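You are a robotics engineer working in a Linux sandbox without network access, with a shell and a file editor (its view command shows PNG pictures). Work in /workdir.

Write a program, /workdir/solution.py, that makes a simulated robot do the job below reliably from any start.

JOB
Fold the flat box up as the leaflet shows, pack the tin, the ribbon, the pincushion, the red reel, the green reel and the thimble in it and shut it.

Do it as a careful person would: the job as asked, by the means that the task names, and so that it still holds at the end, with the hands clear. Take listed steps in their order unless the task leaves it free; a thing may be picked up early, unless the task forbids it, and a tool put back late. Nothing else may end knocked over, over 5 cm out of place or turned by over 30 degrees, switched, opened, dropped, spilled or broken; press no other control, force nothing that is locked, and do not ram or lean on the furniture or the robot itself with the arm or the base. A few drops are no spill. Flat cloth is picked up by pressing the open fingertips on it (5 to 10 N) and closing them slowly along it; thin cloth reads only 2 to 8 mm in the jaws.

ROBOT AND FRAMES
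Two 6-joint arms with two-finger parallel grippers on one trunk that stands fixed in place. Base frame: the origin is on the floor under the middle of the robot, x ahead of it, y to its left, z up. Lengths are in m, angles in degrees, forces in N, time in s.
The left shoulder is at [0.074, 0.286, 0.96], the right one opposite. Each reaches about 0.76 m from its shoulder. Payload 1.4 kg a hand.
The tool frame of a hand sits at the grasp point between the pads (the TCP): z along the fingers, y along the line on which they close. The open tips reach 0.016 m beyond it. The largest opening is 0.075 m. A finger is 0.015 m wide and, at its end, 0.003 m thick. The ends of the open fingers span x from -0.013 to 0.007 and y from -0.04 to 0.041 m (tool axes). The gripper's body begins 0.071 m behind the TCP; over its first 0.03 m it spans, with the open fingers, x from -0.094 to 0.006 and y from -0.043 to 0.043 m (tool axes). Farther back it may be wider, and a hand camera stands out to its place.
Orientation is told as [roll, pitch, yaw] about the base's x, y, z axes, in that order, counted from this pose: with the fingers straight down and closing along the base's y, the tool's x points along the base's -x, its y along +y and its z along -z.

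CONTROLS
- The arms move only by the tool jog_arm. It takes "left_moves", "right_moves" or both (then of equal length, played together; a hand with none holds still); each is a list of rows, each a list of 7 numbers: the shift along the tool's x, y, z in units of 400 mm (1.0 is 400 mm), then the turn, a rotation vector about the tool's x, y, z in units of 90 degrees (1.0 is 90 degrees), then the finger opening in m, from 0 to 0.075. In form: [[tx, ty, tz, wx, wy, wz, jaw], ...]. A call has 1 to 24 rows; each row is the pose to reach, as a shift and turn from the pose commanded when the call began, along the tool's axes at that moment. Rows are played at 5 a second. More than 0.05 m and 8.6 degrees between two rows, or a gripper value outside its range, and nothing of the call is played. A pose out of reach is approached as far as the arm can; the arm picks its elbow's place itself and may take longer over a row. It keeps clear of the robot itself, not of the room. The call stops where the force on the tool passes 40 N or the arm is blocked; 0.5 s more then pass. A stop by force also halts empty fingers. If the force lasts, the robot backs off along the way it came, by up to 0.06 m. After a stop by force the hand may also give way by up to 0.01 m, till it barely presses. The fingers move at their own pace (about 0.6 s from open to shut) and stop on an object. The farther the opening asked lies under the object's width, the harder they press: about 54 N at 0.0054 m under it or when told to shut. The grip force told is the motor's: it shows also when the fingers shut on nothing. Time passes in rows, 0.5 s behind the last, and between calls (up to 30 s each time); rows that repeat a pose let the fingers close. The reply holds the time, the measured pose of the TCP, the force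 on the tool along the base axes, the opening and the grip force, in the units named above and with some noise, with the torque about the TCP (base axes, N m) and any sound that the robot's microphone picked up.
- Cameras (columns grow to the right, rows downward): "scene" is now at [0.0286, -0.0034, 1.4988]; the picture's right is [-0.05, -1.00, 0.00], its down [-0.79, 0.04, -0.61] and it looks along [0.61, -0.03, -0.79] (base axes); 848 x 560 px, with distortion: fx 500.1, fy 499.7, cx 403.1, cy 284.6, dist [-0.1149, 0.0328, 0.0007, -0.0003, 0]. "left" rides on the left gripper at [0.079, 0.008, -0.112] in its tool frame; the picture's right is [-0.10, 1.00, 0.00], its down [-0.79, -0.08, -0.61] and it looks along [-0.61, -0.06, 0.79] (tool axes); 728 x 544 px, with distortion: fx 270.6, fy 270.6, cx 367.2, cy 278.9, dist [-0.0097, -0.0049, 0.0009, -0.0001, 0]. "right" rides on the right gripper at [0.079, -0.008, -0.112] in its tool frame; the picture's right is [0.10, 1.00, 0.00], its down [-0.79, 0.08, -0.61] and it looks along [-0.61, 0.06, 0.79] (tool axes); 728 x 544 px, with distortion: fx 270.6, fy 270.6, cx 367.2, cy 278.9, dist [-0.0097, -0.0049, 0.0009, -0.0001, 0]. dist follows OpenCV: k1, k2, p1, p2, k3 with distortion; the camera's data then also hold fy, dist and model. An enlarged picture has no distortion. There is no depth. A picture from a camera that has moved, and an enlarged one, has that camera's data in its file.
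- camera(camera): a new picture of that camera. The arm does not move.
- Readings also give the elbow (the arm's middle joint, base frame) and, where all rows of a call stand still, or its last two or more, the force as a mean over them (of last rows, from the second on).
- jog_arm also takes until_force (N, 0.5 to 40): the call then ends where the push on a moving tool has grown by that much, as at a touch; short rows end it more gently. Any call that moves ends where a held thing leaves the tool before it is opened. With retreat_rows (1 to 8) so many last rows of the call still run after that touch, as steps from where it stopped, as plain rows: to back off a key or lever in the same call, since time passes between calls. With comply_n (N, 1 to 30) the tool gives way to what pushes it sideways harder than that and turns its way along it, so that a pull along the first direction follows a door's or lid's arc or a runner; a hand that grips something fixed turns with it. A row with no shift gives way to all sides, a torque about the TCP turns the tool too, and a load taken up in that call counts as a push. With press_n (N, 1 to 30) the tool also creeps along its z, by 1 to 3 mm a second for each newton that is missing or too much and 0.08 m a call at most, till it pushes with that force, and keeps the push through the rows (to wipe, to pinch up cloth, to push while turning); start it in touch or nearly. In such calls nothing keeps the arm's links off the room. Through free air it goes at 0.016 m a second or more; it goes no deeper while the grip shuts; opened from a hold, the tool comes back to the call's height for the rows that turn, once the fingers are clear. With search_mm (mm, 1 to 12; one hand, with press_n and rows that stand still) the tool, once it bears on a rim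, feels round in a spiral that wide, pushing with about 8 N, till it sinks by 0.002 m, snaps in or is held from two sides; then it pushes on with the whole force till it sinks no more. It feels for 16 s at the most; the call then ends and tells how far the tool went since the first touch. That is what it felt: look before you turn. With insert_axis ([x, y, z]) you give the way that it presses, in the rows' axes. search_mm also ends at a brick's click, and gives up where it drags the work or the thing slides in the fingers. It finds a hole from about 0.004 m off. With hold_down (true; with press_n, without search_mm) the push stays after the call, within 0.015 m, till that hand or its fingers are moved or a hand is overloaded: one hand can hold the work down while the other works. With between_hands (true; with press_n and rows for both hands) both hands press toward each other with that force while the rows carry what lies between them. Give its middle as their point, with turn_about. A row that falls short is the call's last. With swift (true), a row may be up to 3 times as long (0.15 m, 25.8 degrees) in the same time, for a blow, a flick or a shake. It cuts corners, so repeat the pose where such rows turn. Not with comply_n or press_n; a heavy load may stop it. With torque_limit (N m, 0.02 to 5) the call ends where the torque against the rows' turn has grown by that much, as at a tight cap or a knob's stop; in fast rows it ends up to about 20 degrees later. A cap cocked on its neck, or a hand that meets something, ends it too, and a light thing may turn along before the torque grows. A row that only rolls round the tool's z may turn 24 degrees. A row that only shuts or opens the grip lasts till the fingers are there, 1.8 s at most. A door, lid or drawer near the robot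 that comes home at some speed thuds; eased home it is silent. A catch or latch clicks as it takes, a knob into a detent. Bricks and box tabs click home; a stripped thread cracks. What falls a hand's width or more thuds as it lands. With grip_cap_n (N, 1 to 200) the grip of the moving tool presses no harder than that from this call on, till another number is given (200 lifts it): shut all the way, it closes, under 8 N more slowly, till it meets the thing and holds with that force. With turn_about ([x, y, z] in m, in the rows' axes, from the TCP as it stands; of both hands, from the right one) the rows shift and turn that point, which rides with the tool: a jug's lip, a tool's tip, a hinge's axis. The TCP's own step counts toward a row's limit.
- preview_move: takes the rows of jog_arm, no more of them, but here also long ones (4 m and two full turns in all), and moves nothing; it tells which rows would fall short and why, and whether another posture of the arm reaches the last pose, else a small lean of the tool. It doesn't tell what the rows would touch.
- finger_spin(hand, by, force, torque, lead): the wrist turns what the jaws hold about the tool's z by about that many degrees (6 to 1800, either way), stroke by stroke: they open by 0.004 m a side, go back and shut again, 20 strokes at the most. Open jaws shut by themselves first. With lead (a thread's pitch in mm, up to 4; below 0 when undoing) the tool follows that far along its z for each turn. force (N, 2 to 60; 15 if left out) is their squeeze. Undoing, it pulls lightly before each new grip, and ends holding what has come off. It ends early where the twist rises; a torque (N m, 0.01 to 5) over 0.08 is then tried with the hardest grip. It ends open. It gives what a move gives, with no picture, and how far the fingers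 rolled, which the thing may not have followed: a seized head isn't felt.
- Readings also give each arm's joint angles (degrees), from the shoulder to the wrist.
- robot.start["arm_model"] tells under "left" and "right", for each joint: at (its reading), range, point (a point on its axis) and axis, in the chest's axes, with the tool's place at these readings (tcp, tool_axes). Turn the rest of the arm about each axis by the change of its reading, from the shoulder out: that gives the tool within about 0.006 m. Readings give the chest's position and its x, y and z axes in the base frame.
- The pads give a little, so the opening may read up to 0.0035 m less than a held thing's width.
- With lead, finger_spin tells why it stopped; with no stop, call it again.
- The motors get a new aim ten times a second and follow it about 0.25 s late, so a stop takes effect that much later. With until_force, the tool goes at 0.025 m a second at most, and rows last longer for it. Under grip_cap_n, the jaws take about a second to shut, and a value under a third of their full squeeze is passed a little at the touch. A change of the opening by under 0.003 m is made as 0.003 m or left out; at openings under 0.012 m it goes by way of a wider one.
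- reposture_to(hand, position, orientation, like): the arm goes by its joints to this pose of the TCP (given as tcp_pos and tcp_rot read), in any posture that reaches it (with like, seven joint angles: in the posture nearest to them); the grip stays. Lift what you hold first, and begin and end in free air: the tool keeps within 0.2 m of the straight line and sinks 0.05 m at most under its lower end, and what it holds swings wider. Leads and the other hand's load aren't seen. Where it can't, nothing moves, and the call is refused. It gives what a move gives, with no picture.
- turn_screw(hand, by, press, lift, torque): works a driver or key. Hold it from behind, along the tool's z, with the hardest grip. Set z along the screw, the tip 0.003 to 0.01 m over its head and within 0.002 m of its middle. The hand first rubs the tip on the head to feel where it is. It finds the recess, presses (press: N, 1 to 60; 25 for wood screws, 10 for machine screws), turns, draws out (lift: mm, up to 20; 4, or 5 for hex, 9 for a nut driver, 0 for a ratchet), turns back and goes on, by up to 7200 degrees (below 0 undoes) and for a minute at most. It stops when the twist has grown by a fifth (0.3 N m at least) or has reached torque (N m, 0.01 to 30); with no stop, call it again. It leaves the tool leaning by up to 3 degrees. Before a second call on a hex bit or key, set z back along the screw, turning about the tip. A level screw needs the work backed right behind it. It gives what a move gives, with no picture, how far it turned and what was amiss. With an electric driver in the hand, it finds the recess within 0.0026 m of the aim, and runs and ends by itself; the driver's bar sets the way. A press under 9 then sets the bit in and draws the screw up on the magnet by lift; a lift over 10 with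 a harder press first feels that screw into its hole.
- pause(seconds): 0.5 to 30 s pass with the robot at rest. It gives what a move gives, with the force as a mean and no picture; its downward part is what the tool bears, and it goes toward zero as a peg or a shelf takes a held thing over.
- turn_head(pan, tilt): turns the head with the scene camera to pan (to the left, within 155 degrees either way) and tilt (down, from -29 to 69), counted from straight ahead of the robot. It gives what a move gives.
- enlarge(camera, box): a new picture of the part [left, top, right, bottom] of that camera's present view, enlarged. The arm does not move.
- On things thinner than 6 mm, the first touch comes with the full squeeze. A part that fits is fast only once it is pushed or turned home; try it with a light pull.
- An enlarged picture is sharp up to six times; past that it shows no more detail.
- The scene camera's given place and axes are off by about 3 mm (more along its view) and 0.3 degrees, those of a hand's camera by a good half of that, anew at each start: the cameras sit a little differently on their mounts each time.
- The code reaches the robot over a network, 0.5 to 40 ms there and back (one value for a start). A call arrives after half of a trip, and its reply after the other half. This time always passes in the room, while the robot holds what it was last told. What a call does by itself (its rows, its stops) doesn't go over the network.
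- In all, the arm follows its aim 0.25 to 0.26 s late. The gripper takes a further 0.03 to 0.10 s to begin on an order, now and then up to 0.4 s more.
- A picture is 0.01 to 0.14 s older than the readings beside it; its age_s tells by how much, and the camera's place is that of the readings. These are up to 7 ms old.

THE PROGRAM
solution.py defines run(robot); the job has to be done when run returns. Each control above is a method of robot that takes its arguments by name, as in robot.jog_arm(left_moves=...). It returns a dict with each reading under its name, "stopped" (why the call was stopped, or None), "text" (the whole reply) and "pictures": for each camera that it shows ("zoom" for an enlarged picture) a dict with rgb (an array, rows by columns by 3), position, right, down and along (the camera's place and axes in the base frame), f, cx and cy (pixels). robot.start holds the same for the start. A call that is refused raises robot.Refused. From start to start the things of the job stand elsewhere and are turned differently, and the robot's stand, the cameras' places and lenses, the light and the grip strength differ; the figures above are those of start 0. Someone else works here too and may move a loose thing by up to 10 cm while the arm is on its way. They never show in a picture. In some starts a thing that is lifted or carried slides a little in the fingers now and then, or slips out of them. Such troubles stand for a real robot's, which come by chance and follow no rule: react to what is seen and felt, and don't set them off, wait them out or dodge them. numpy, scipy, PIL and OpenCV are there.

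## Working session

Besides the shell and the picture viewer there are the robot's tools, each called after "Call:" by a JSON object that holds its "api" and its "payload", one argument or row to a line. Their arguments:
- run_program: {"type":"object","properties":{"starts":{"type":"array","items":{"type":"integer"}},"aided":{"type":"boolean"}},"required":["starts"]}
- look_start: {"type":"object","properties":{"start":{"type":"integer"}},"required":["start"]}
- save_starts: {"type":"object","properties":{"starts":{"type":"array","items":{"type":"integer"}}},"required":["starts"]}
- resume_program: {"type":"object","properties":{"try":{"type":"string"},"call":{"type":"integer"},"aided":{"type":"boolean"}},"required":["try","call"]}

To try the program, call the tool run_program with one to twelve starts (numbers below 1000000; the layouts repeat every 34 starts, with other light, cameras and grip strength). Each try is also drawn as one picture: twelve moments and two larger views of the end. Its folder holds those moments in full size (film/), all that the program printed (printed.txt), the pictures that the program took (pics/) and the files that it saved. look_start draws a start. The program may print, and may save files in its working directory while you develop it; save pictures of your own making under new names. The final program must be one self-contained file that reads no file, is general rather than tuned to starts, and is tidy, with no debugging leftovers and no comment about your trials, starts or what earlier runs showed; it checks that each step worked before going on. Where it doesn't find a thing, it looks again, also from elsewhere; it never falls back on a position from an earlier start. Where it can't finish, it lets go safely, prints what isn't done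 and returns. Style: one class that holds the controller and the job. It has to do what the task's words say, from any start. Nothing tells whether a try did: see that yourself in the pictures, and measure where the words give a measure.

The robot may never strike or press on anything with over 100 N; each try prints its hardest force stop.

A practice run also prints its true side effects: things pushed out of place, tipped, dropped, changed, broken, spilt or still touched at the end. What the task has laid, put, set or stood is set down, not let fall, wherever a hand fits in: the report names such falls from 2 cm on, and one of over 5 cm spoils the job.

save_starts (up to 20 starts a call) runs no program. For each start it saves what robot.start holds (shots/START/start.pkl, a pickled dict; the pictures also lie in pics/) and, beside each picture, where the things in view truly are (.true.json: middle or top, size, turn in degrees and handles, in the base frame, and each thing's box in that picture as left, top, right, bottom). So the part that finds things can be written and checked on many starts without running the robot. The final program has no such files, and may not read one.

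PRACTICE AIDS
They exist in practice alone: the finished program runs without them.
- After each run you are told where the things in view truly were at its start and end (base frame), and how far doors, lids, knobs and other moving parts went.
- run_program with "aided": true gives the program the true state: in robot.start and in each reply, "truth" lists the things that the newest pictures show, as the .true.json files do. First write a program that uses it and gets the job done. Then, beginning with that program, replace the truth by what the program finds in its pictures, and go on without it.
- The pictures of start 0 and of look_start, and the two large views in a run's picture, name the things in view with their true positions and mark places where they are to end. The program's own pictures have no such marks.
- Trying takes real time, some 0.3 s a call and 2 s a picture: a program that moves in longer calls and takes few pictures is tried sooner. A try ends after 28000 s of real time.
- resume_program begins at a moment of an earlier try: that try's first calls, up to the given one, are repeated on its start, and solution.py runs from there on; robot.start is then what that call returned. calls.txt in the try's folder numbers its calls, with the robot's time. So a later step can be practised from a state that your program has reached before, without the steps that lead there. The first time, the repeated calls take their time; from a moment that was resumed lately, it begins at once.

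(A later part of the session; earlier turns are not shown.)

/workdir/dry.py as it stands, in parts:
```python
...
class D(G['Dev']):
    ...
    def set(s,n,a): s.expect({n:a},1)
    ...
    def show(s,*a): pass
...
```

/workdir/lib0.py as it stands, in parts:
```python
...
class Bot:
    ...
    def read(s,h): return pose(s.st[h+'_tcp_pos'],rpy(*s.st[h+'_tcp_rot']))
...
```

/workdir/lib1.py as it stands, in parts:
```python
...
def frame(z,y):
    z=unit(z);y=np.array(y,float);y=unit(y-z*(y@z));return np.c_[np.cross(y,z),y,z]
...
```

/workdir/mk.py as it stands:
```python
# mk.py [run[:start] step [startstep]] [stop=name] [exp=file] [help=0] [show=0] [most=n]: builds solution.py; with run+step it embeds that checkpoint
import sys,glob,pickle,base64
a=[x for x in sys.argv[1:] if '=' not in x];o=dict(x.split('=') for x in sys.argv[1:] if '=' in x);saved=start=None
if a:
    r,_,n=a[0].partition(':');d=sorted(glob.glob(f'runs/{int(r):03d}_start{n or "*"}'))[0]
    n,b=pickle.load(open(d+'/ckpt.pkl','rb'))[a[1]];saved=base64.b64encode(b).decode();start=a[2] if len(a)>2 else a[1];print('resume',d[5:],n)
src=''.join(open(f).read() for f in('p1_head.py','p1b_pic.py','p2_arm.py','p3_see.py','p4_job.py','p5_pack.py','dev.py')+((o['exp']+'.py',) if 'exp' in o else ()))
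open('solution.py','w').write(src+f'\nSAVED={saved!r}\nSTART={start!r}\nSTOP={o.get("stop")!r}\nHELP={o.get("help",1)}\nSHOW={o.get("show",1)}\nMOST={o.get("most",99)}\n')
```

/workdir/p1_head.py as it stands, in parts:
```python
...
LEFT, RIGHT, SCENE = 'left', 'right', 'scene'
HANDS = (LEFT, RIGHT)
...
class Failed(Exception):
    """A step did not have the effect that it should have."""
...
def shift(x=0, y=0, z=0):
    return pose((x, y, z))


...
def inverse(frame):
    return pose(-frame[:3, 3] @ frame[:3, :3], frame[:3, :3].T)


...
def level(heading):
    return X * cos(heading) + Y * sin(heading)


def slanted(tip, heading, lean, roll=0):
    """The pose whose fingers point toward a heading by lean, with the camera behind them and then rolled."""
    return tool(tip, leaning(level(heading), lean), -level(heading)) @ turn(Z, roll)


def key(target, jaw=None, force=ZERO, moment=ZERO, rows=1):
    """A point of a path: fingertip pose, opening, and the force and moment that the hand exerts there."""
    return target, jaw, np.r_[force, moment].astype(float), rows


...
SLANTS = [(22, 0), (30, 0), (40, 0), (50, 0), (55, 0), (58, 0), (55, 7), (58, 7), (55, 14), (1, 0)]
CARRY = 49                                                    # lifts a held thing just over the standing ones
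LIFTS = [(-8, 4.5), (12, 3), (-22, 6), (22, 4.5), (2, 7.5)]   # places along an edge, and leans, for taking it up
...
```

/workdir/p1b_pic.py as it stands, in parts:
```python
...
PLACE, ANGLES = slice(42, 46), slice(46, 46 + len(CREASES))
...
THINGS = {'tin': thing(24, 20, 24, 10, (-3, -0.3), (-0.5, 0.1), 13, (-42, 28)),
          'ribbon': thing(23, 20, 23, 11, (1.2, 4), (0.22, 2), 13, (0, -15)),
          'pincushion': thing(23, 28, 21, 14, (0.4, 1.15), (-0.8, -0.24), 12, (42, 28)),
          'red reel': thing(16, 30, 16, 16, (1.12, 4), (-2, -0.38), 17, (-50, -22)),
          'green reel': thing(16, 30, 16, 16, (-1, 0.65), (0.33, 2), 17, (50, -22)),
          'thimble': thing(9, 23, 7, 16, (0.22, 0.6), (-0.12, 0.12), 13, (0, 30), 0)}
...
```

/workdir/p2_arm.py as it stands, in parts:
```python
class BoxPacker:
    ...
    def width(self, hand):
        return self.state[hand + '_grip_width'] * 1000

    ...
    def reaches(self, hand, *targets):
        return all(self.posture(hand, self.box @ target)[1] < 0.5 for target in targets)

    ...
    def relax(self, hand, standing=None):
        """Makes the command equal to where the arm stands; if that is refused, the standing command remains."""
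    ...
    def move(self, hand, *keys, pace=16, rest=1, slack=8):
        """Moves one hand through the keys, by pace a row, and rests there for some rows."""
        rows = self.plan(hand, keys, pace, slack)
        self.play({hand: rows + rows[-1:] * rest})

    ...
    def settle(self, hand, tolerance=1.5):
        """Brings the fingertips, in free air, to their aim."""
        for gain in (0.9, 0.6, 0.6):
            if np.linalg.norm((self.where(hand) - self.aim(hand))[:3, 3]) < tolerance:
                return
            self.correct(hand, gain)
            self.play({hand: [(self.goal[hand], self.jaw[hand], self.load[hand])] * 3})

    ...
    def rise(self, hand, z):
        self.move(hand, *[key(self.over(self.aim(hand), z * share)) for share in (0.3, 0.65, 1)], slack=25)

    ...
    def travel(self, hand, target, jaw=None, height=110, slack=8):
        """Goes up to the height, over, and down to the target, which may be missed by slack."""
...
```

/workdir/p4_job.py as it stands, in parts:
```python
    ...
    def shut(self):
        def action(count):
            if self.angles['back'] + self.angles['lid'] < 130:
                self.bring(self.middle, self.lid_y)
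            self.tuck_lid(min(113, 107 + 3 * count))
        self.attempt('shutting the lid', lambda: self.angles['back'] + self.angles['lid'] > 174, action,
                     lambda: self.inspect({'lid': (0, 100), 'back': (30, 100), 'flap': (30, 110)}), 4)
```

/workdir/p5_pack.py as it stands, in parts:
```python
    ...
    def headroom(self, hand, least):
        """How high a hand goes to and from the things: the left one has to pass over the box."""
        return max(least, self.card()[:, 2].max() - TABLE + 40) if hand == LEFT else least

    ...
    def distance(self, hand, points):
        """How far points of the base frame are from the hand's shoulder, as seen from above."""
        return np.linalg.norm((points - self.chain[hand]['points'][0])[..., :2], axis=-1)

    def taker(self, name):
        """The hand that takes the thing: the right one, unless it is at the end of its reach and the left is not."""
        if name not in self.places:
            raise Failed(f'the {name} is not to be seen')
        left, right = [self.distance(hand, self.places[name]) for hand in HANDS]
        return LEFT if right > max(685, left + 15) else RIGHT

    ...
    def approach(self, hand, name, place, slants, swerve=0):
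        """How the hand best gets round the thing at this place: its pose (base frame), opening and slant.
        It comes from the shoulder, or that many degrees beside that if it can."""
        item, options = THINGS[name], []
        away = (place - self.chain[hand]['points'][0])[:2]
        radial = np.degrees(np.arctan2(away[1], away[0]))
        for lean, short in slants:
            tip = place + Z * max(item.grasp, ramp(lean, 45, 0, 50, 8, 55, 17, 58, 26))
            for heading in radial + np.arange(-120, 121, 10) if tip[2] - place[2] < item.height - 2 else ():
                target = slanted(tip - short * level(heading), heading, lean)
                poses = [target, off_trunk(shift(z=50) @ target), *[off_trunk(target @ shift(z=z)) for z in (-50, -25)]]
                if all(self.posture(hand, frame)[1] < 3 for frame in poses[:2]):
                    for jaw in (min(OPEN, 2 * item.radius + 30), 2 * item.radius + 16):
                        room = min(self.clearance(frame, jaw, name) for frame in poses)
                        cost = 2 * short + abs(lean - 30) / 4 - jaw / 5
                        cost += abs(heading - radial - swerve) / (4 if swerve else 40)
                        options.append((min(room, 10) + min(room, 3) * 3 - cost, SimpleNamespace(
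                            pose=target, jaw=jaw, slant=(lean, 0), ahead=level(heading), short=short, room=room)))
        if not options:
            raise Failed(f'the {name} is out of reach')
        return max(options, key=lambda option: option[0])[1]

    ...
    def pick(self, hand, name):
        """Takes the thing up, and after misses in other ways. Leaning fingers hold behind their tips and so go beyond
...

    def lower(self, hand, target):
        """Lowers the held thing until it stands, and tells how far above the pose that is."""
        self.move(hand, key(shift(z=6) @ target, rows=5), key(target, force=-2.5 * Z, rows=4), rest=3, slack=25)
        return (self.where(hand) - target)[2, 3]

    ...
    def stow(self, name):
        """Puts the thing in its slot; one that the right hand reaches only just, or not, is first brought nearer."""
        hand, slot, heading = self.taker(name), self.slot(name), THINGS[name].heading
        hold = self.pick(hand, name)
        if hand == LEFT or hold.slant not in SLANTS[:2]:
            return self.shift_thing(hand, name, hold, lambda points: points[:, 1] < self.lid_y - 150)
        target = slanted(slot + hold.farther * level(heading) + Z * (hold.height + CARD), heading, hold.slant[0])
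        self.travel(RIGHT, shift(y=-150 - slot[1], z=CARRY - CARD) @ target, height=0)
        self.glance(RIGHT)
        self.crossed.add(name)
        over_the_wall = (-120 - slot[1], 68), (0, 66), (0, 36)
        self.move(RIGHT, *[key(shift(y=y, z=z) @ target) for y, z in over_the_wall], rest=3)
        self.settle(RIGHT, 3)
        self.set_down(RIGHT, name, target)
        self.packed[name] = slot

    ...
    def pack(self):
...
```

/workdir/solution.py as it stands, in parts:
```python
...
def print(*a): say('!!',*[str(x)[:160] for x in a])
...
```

View /workdir/runs/085_start204/film.png

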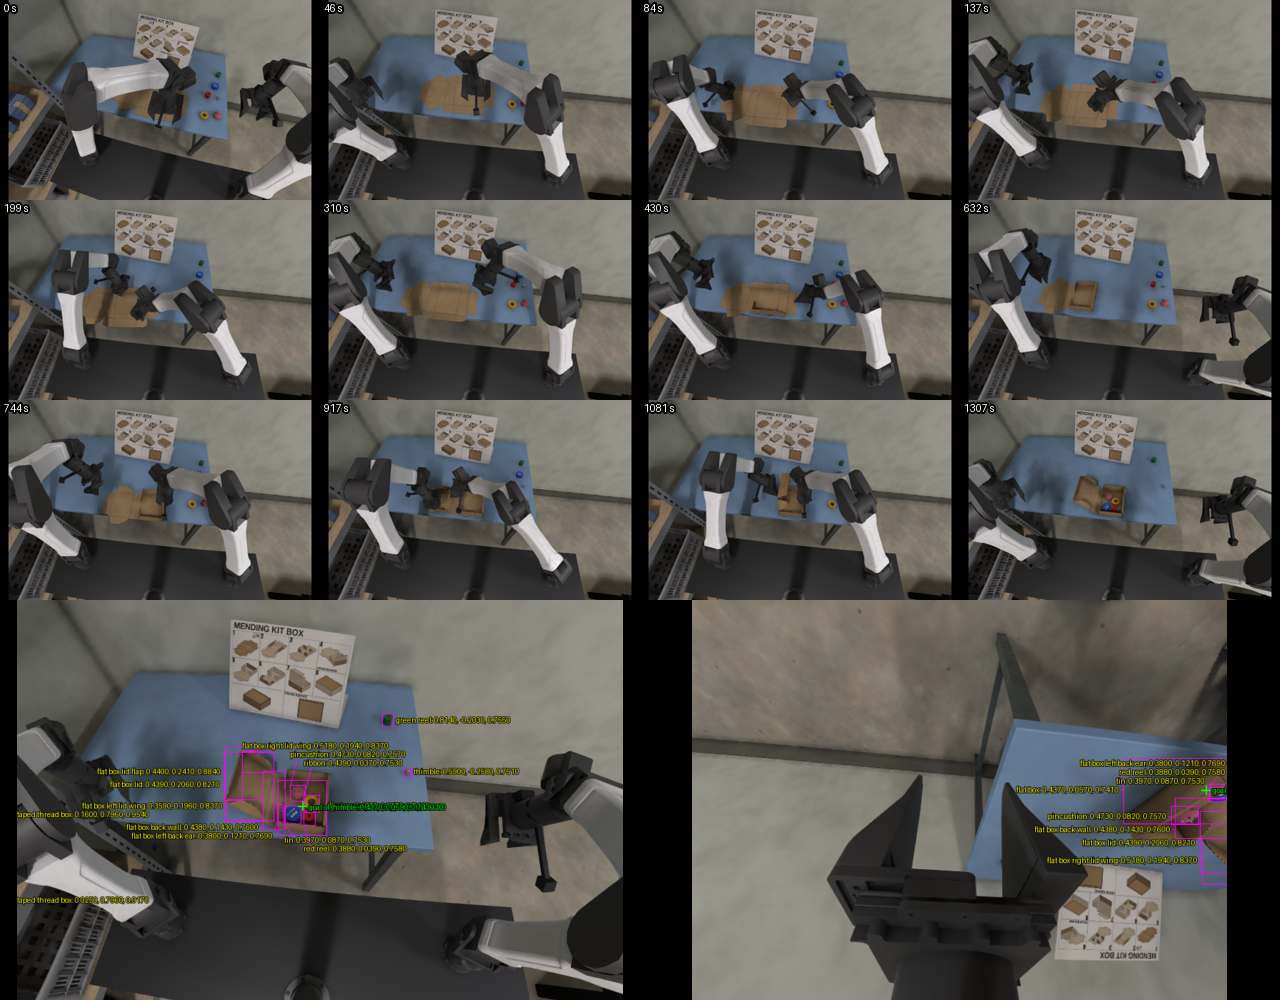

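```bash
cd /workdir && python3 - <<'E'
s=open('p5_pack.py').read()
s=s.replace('''    def lower(self, hand, target):
''','''    def draw_nearer(self, hand, name):
        """Lays the shut fingers, almost level, on a thing that they cannot get round and slides it toward the arm."""
        item, place = THINGS[name], self.places[name]
        heading = self.bearing(hand, place)
        tops = [inverse(self.box) @ slanted(place + beyond * level(heading) + Z * (item.height + 3), heading, 72, roll)
                for beyond in range(item.radius // 2, -item.radius, -2) for roll in (90, -90)]
        top = next((top for top in tops if self.reaches(hand, top, shift(z=15) @ top)), None)
        if top is None:
            raise Failed(f'the {name} is out of reach')
        self.travel(hand, shift(z=15) @ top, 0, 80)
        self.settle(hand, 2)
        self.show('over it', hand)  # DEV
        nearer = shift(*-70 * level(heading - self.belief[PLACE][3])) @ top
        self.move(hand, key(top, rows=3), key(top, force=-3 * Z, rows=4))
        self.show('on it', hand)  # DEV
        self.move(hand, key(nearer, force=-3 * Z, rows=14))
        self.show('drawn', hand)  # DEV
        self.rise(hand, 40)

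    def lower(self, hand, target):
''')
s=s.replace('''    def taker(self, name):
''','''    def bearing(self, hand, point):
        """The heading from the hand's shoulder to a point of the base frame."""
        x, y, _ = point - self.chain[hand]['points'][0]
        return np.degrees(np.arctan2(y, x))

    def taker(self, name):
''')
s=s.replace('''        item, options = THINGS[name], []
        away = (place - self.chain[hand]['points'][0])[:2]
        radial = np.degrees(np.arctan2(away[1], away[0]))
''','''        item, radial, options = THINGS[name], self.bearing(hand, place), []
''')
s=s.replace('''        hold = self.pick(hand, name)
        if hand == LEFT or hold''','''        if self.distance(hand, self.places[name]) > FARTHEST:
            return self.draw_nearer(hand, name)
        hold = self.pick(hand, name)
        if hand == LEFT or hold''')
open('p5_pack.py','w').write(s)
s=open('p1_head.py').read()
s=s.replace('''CARRY = 49   ''','''FARTHEST = 738                                                # from the shoulder, for getting round a thing
CARRY = 49   ''')
open('p1_head.py','w').write(s)
E
cat > e9.py <<'E'

def STEPS(d):
    def again():
        for h in HANDS: d.relax(h);d.jaw[h]=d.width(h)
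        d.crossed=set(list(THINGS)[:4]);d.misses['green reel']=1;d.pack();d.shut()
    return [('pack',again)]
E
python3 mk.py help=0 most=8 && python3 dry.py 0 -q pack=green_reel,819,-204 edge=343 leaflet=760 -v | tail -22 | cut -c1-200; python3 mk.py 085:204 pack help=0 most=8 exp=e9
```

```text
 > placing the box 0 618
 > folding the flap 0 677
 > folding the flap 1 707
 > folding the back wall 0 740
 > packing the tin 0 779
  move tin [ 680. -237.  740.] [396.  80. 740.]
   way right tin [ 680. -237.] (30, 0) 0 jaw 75 room 39 head 6
 > packing the ribbon 0 807
  move ribbon [ 442. -177.  740.] [438.  36. 740.]
   way right ribbon [ 442. -177.] (30, 0) 0 jaw 75 room 14 head -2
 > packing the pincushion 0 835
  move pincushion [ 463. -255.  740.] [480.  80. 740.]
   way right pincushion [ 463. -255.] (30, 0) 0 jaw 75 room 38 head 6
 > packing the red reel 0 863
  move red reel [ 591. -191.  740.] [388.  30. 740.]
   way right red reel [ 591. -191.] (30, 0) 0 jaw 62 room 17 head 12
 > packing the green reel 0 891
  move green reel [ 819. -204.  740.] [488.  30. 740.]
 > packing the green reel 1 903
 > packing the green reel 2 915
FAILED packing the green reel
sum 2975.48911
resume 085_start204 1107
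```

Call:
{"api": "resume_program", "payload": {
  "try": "085_start204",
  "call": 1288,
  "aided": true
}}

```text
start 204: the program ran to its end; ended at 1548 s after 213 calls; force stops 0; side effects: none; picture: runs/086_start204/film.png
truly, at the start (base frame, m): flat box middle [0.498, 0.106, 0.741], turned 1.0 degrees; tin middle [0.68, -0.237, 0.75], turned -122.0 degrees; flat box inside top [0.498, 0.108, 0.743], turned 1.0 degrees; ribbon middle [0.442, -0.177, 0.75], turned -116.0 degrees; pincushion middle [0.463, -0.255, 0.754], turned -79.0 degrees; red reel middle [0.591, -0.191, 0.755], turned -8.0 degrees; green reel middle [0.787, -0.256, 0.755], turned 93.0 degrees; thimble middle [0.59, -0.258, 0.751], turned 76.0 degrees; flat box left front ear middle [0.386, 0.012, 0.741], turned to -0.0 degrees (shut 90.0, open 0.0); flat box left side middle [0.385, 0.105, 0.741], turned to -0.0 degrees (shut 90.0, open 0.0); flat box left back ear middle [0.384, 0.197, 0.741], turned to 0.0 degrees (shut 90.0, open 0.0); flat box front wall middle [0.499, 0.013, 0.741], turned to -0.0 degrees (shut 90.0, open 0.0); flat box wall top middle [0.5, -0.017, 0.741], turned to -0.0 degrees (shut 90.0, open 0.0); flat box inner wall middle [0.5, -0.046, 0.741], turned to -0.0 degrees (shut 90.0, open 0.0); flat box back wall middle [0.497, 0.2, 0.741], turned to -0.0 degrees (shut 90.0, open 0.0); flat box left lid wing middle [0.394, 0.289, 0.741], turned to 0.0 degrees (shut 90.0, open 0.0)
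truly, at the end (base frame, m): flat box middle [0.439, 0.053, 0.741], turned 0.0 degrees; taped thread box middle [0.16, 0.796, 0.954], turned 2.0 degrees; taped thread box middle [0.025, 0.796, 0.917], turned 4.0 degrees; flat box wall top middle [0.439, -0.01, 0.795], turned to 85.4 degrees (shut 90.0, open 0.0); flat box front wall middle [0.439, -0.014, 0.768], turned to 89.5 degrees (shut 90.0, open 0.0); flat box inner wall middle [0.439, -0.007, 0.769], turned to 93.8 degrees (shut 90.0, open 0.0); flat box back wall middle [0.439, 0.121, 0.768], turned to 87.8 degrees (shut 90.0, open 0.0); flat box lid flap middle [0.439, -0.002, 0.766], turned to 84.5 degrees (shut 90.0, open 0.0)
truly, parts that move: flat box left front ear turns from 90 (shut) to 0 (open) degrees: -0 at the start, -27.9 to 155.8 on the way, 89.6 at the end; flat box left side turns from 90 (shut) to 0 (open) degrees: -0 at the start, -0 to 146.8 on the way, 89.8 at the end; flat box left back ear turns from 90 (shut) to 0 (open) degrees: 0 at the start, -27.9 to 157.9 on the way, 89.7 at the end; flat box front wall turns from 90 (shut) to 0 (open) degrees: -0 at the start, -4.3 to 90.5 on the way, 89.5 at the end; flat box wall top turns from 90 (shut) to 0 (open) degrees: -0 at the start, -0.1 to 97.5 on the way, 85.4 at the end; flat box inner wall turns from 90 (shut) to 0 (open) degrees: -0 at the start, -0 to 107.1 on the way, 93.8 at the end; flat box back wall turns from 90 (shut) to 0 (open) degrees: -0 at the start, -0.8 to 90.5 on the way, 87.8 at the end; flat box left lid wing turns from 90 (shut) to 0 (open) degrees: 0 at the start, 0 to 162.2 on the way, 95.3 at the end
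end done gr1 gr2 | 0 troubles, 1320 calls 271 s
```

```bash
cd /workdir && cut -c1-220 runs/086_start204/dev.txt; ls runs/086_start204/pics | head -30
```

```text
# pack 1107 t1299
   restate l(-150,458,152.0) e(-0,-0,-0) w75.1 f(-1,-1,1)
   restate r(-135,-455,161.6) e(1,0,-0) w61.8 f(3,-1,2)
  1110 S (440,58,-0.8) off(-3,-1,1 y-0.2) c [0]
  1111 things gre[ 5 -1] thi[ 6 -2] in:tin[-41  29  12]
 > packing the green reel 0 1111
   1120 over it r(388,-257,49.2) e(1,-1,1) w0.0 f(-3,-0,2) box(-3,-1,1 y-0 t0)
   1123 on it r(388,-254,35.7) e(1,2,3) w0.0 f(3,0,4) box(-3,-1,1 y-0 t0)
   1126 drawn r(319,-265,35.1) e(1,1,2) w0.0 f(7,1,0) box(-3,-1,1 y-0 t0)
  1133 S (440,58,-0.8) off(-3,-1,1 y-0.2) c [0]
  1134 things gre[ 5 -1] thi[ 6 -2] in:tin[-41  29  12]
 > packing the green reel 1 1134
   way right green reel [ 759. -206.] (50, 0) 0 jaw 62 room 14 head -2
   seen [17.9  1.5]
   1146 picked r(328,-255,16.3) e(3,3,-1) w31.3 f(-7,-1,1) box(-3,-1,1 y-0 t0)
   way right green reel [ 640. -205.] (50, 0) 0 jaw 62 room 14 head 9
   1153 set r(198,-260,10.4) e(-7,-0,-6) w31.3 f(0,-1,4) box(-3,-1,1 y-0 t0)
  1164 S (439,58,-0.8) off(-2,-1,1 y-0.2) c [0]
  1165 things gre[ 4 -1] thi[ 6 -2] in:tin[-41  29  12]
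 > packing the green reel 2 1165
   way right green reel [ 635. -207.] (30, 0) 0 jaw 62 room 27 head 9
   seen [4.8 3.8]
   1177 picked r(200,-260,15.1) e(-2,-1,-2) w31.1 f(-2,0,3) box(-2,-1,1 y-0 t0)
  1182 g r [ 0.6 -2.4 -0. ] off(-2,-3,1 y-0.2)
   1191 set r(48,-24,17.0) e(-2,-2,-1) w31.1 f(-0,-1,6) box(-2,-3,1 y-0 t0)
  1204 S (443,57,0.4) off(-3,-1,1 y-0.4) c [0]
  1205 things thi[ 6 -2] in:gre[ 47 -22  17]
 > packing the thimble 0 1205
   way right thimble [ 596. -260.] (30, 0) 0 jaw 48 room 39 head 4
   seen [-6.2  2. ]
   1217 picked r(153,-317,12.4) e(0,-1,-1) w17.3 f(0,-0,3) box(-3,-1,1 y-0 t0)
  1222 g r [ 0.9  0.2 -0. ] off(-2,-0,1 y-0.5)
   1227 set r(-2,26,13.5) e(-2,-4,-2) w17.0 f(-3,-3,6) top=85 box(-2,-0,1 y-1 t0)
  1238 S (443,56,0.4) off(-3,-0,1 y-0.4) c [0]
  1239 things in:thi[-4 28 13]
 > shutting the lid 0 1239
  1244 g r [ 2.6 -0.4 -0.1] off(0,-1,1 y-0.6)
   1267 half r(11,-66,135.9) e(1,0,0) w0.0 f(-6,-1,0) lid=50 bac=90 top=85 box(-1,-2,1 y-1 t0)
   1276 bent r(9,-48,80.7) e(-1,4,1) w0.0 f(1,-1,2) fla=117 lid=59 bac=90 top=85 box(-0,-2,1 y-1 t0)
   1279 in r(10,-54,58.4) e(-0,3,4) w0.0 f(1,-1,2) fla=116 lid=69 bac=90 top=85 box(-0,-3,1 y-1 t0)
   1284 let go r(11,-110,101.0) e(1,-5,-4) w0.0 f(-1,0,-3) fla=94 lid=82 bac=87 top=85 box(-1,-5,1 y-1 t0)
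   1295 pressed r(2,-54,50.8) e(-8,-6,-4) w0.0 f(-1,-1,11) fla=84 lid=95 bac=88 top=85 box(-1,-4,1 y-1 t0)
  1310 S (439,54,0.1) off(0,-1,1 y-0.1) top=80/85 bac=88/nan lid=89/95 fla=90/84 c [0, 0, 0]
# end 1310 t1505
   1320 late r(-143,-453,158.5) e(-3,1,-1) w74.8 f(-0,1,0) top=85 box(0,-1,1 y-0 t0)
1349_zoom.json
1349_zoom.png
1352_zoom.json
1352_zoom.png
1353_zoom.json
1353_zoom.png
1362_right.json
1362_right.png
1365_right.json
1365_right.png
1368_right.json
1368_right.png
1375_zoom.json
1375_zoom.png
1376_zoom.json
1376_zoom.png
1381_right.json
1381_right.png
1389_right.json
1389_right.png
1396_right.json
1396_right.png
1407_zoom.json
1407_zoom.png
1408_zoom.json
1408_zoom.png
1413_right.json
1413_right.png
1420_right.json
1420_right.png
```

```bash
cd /workdir && python3 - <<'E'
s=open('p5_pack.py').read()
s=s.replace("self.places[name]) > FARTHEST:","self.places[name]) > FARTHEST - 15 * min(2, self.misses[name]):")
s=s.replace("self.travel(hand, shift(z=15) @ top, 0, 80)","self.travel(hand, shift(z=15) @ top, 0, self.headroom(hand, 80))")
open('p5_pack.py','w').write(s)
E
python3 mk.py help=0 most=8 && python3 dry.py 2 -q | tail -4; cat fin.py; python3 fin.py; wc solution.py; awk 'length>120' solution.py | wc -l; grep -n "DEV\|show(\|debug" solution.py; python3 -m pyflakes solution.py 2>&1 | head; sed -n '/def stow/,/def take_stock/p' solution.py
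```

```text
  pack   !! low 0@800r:pick<stow leaf -17@884r:grip<pick
  shut   !! card -33@1012l:together<both
end done rib1 rr1 | 0 troubles, 1042 calls 43 s
sum 3206.06481
# builds the final solution.py
src=''.join(open(f).read() for f in('p1_head.py','p1b_pic.py','p2_arm.py','p3_see.py','p4_job.py','p5_pack.py'))
src=''.join(l for l in src.splitlines(True) if not l.rstrip().endswith('# DEV'))
import re
src=re.sub(r'\n{4,}','\n\n\n',src)
open('solution.py','w').write(src);compile(src,'s','exec');print(len(src.splitlines()),'lines')
1799 lines
 1799 11826 97510 solution.py
0
python3.13: No module named pyflakes
    def stow(self, name):
        """Puts the thing in its slot; one that the right hand reaches only just, or not, is first brought nearer."""
        hand, slot, heading = self.taker(name), self.slot(name), THINGS[name].heading
        if self.distance(hand, self.places[name]) > FARTHEST - 15 * min(2, self.misses[name]):
            return self.draw_nearer(hand, name)
        hold = self.pick(hand, name)
        if hand == LEFT or hold.slant not in SLANTS[:2]:
            return self.shift_thing(hand, name, hold, lambda points: points[:, 1] < self.lid_y - 150)
        target = slanted(slot + hold.farther * level(heading) + Z * (hold.height + CARD), heading, hold.slant[0])
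        self.travel(RIGHT, shift(y=-150 - slot[1], z=CARRY - CARD) @ target, height=0)
        self.glance(RIGHT)
        self.crossed.add(name)
        over_the_wall = (-120 - slot[1], 68), (0, 66), (0, 36)
        self.move(RIGHT, *[key(shift(y=y, z=z) @ target) for y, z in over_the_wall], rest=3)
        self.settle(RIGHT, 3)
        self.set_down(RIGHT, name, target)
        self.packed[name] = slot

    def take_stock(self):
```

```bash
cd /workdir && python3 - <<'E'
import ast,re,collections
src=open('solution.py').read();t=ast.parse(src)
names=[n.name for n in ast.walk(t) if isinstance(n,(ast.FunctionDef,ast.ClassDef))]
for n in t.body:
    if isinstance(n,ast.Assign):
        for x in ast.walk(n.targets[0]):
            if isinstance(x,ast.Name): names.append(x.id)
c=collections.Counter(re.findall(r'\w+',src))
print('unused:',[n for n in names if c[n]<2])
attrs=set(re.findall(r'self\.(\w+)',src));print('attrs once:',[a for a in attrs if len(re.findall(r'\.'+a+r'\b',src))<2 and a not in names])
for f in ast.walk(t):
    if isinstance(f,ast.FunctionDef):
        st={x.id for x in ast.walk(f) if isinstance(x,ast.Name) and isinstance(x.ctx,ast.Store)};ld={x.id for x in ast.walk(f) if isinstance(x,ast.Name) and isinstance(x.ctx,ast.Load)}
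        u=st-ld-{'_'}|{a.arg for a in f.args.args if a.arg not in ld and a.arg not in('self','count')}
        if u: print(f.name,u)
E
grep -n "open(\|pickle\|truth\|sleep" solution.py; sed -n 1,60p p1b_pic.py; mkdir -p bak/r87 && cp p*.py solution.py bak/r87/
```

```text
unused: ['run', '__init__']
attrs once: []
action {'latched'}


def slab(outline):
    """Points along a panel's edges, the edges' directions, and the planes that bound the panel."""
    corners = np.c_[outline, np.zeros(len(outline))]
    points, directions = [], []
    for a, b in zip(corners, np.roll(corners, 1, 0)):
        count = int(np.linalg.norm(b - a) / 5)
        points += [a + (b - a) * (k + 0.5) / count + Z * z for k in range(count) for z in (0, CARD)]
        directions += [unit(b - a)] * 2 * count
    planes = ConvexHull(np.vstack([corners, corners + Z * CARD])).equations
    return np.array(points), np.array(directions), np.unique(planes.round(5), axis=0)


def carried(name):
    """The panel and all that hang on it."""
    return [name] + [other for child, panel in PANELS.items() if panel[0] == name for other in carried(child)]


SLABS = {name: slab(panel[3]) for name, panel in PANELS.items()}
CREASES = list(PANELS)[1:]
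OWNERS = np.concatenate([[name] * len(SLABS[name][0]) for name in PANELS])


def interior(name, margin=9):
    """Points all over a panel that keep a margin from its edges."""
    points = grid(np.array([0, 50, CARD / 2]), 250, 10).reshape(-1, 3)
    upright = SLABS[name][2][SLABS[name][2][:, 2] == 0]
    return points[(points @ upright[:, :3].T + upright[:, 3]).max(1) < -margin]


def covered(frames, eye, rays):
    """Which of the rays from the eye meet one of these panels."""
    result = np.zeros(len(rays), bool)
    for name, frame in frames.items():
        planes = SLABS[name][2] @ inverse(frame)
        slopes = planes[:, :3] @ rays.T + 1e-12
        lengths = -(planes @ np.r_[eye, 1])[:, None] / slopes
        result |= np.where(slopes < 0, lengths, 0).max(0) < np.where(slopes > 0, lengths, np.inf).min(0)
    return result


# What is estimated from pictures, in mm and degrees: the errors of the cameras' mounts, the joints' offsets,
# the errors of the arms' stands, the box's place and turn, and the creases' angles.
MOUNTS = {LEFT: slice(0, 6), RIGHT: slice(6, 12), SCENE: slice(12, 18)}
OFFSETS = {LEFT: slice(18, 24), RIGHT: slice(24, 30)}
STANDS = {LEFT: slice(30, 36), RIGHT: slice(36, 42)}
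PLACE, ANGLES = slice(42, 46), slice(46, 46 + len(CREASES))
TABLE = 740
GUESS = np.r_[[0] * 18, [0, 0.7, 0.7, 0, 0, 0] * 2, [0, 0, 0, 0, -0.9, 0] * 2, 420, 160, TABLE, 0, [0] * len(CREASES)]
DOUBT = np.r_[[0.9, 0.9, 2.5, 0.15, 0.15, 0.15] * 2, 3, 3, 6, 0.3, 0.3, 0.3, [0.5, 0.5, 0.7, 3, 2, 3] * 2,
              [99, 99, 99, 0.25, 0.4, 0.1] * 2, 50, 50, 0.7, 10, [0.3] * len(CREASES)]
WOBBLE = np.array([1.2, 1.2, 1.2, 0.25, 0.25, 0.25])        # what is off anew in each picture


def small(motion):
    """The pose of a shift and a rotation vector in degrees."""
    return pose(motion[:3], rotation(np.radians(motion[3:])))
```

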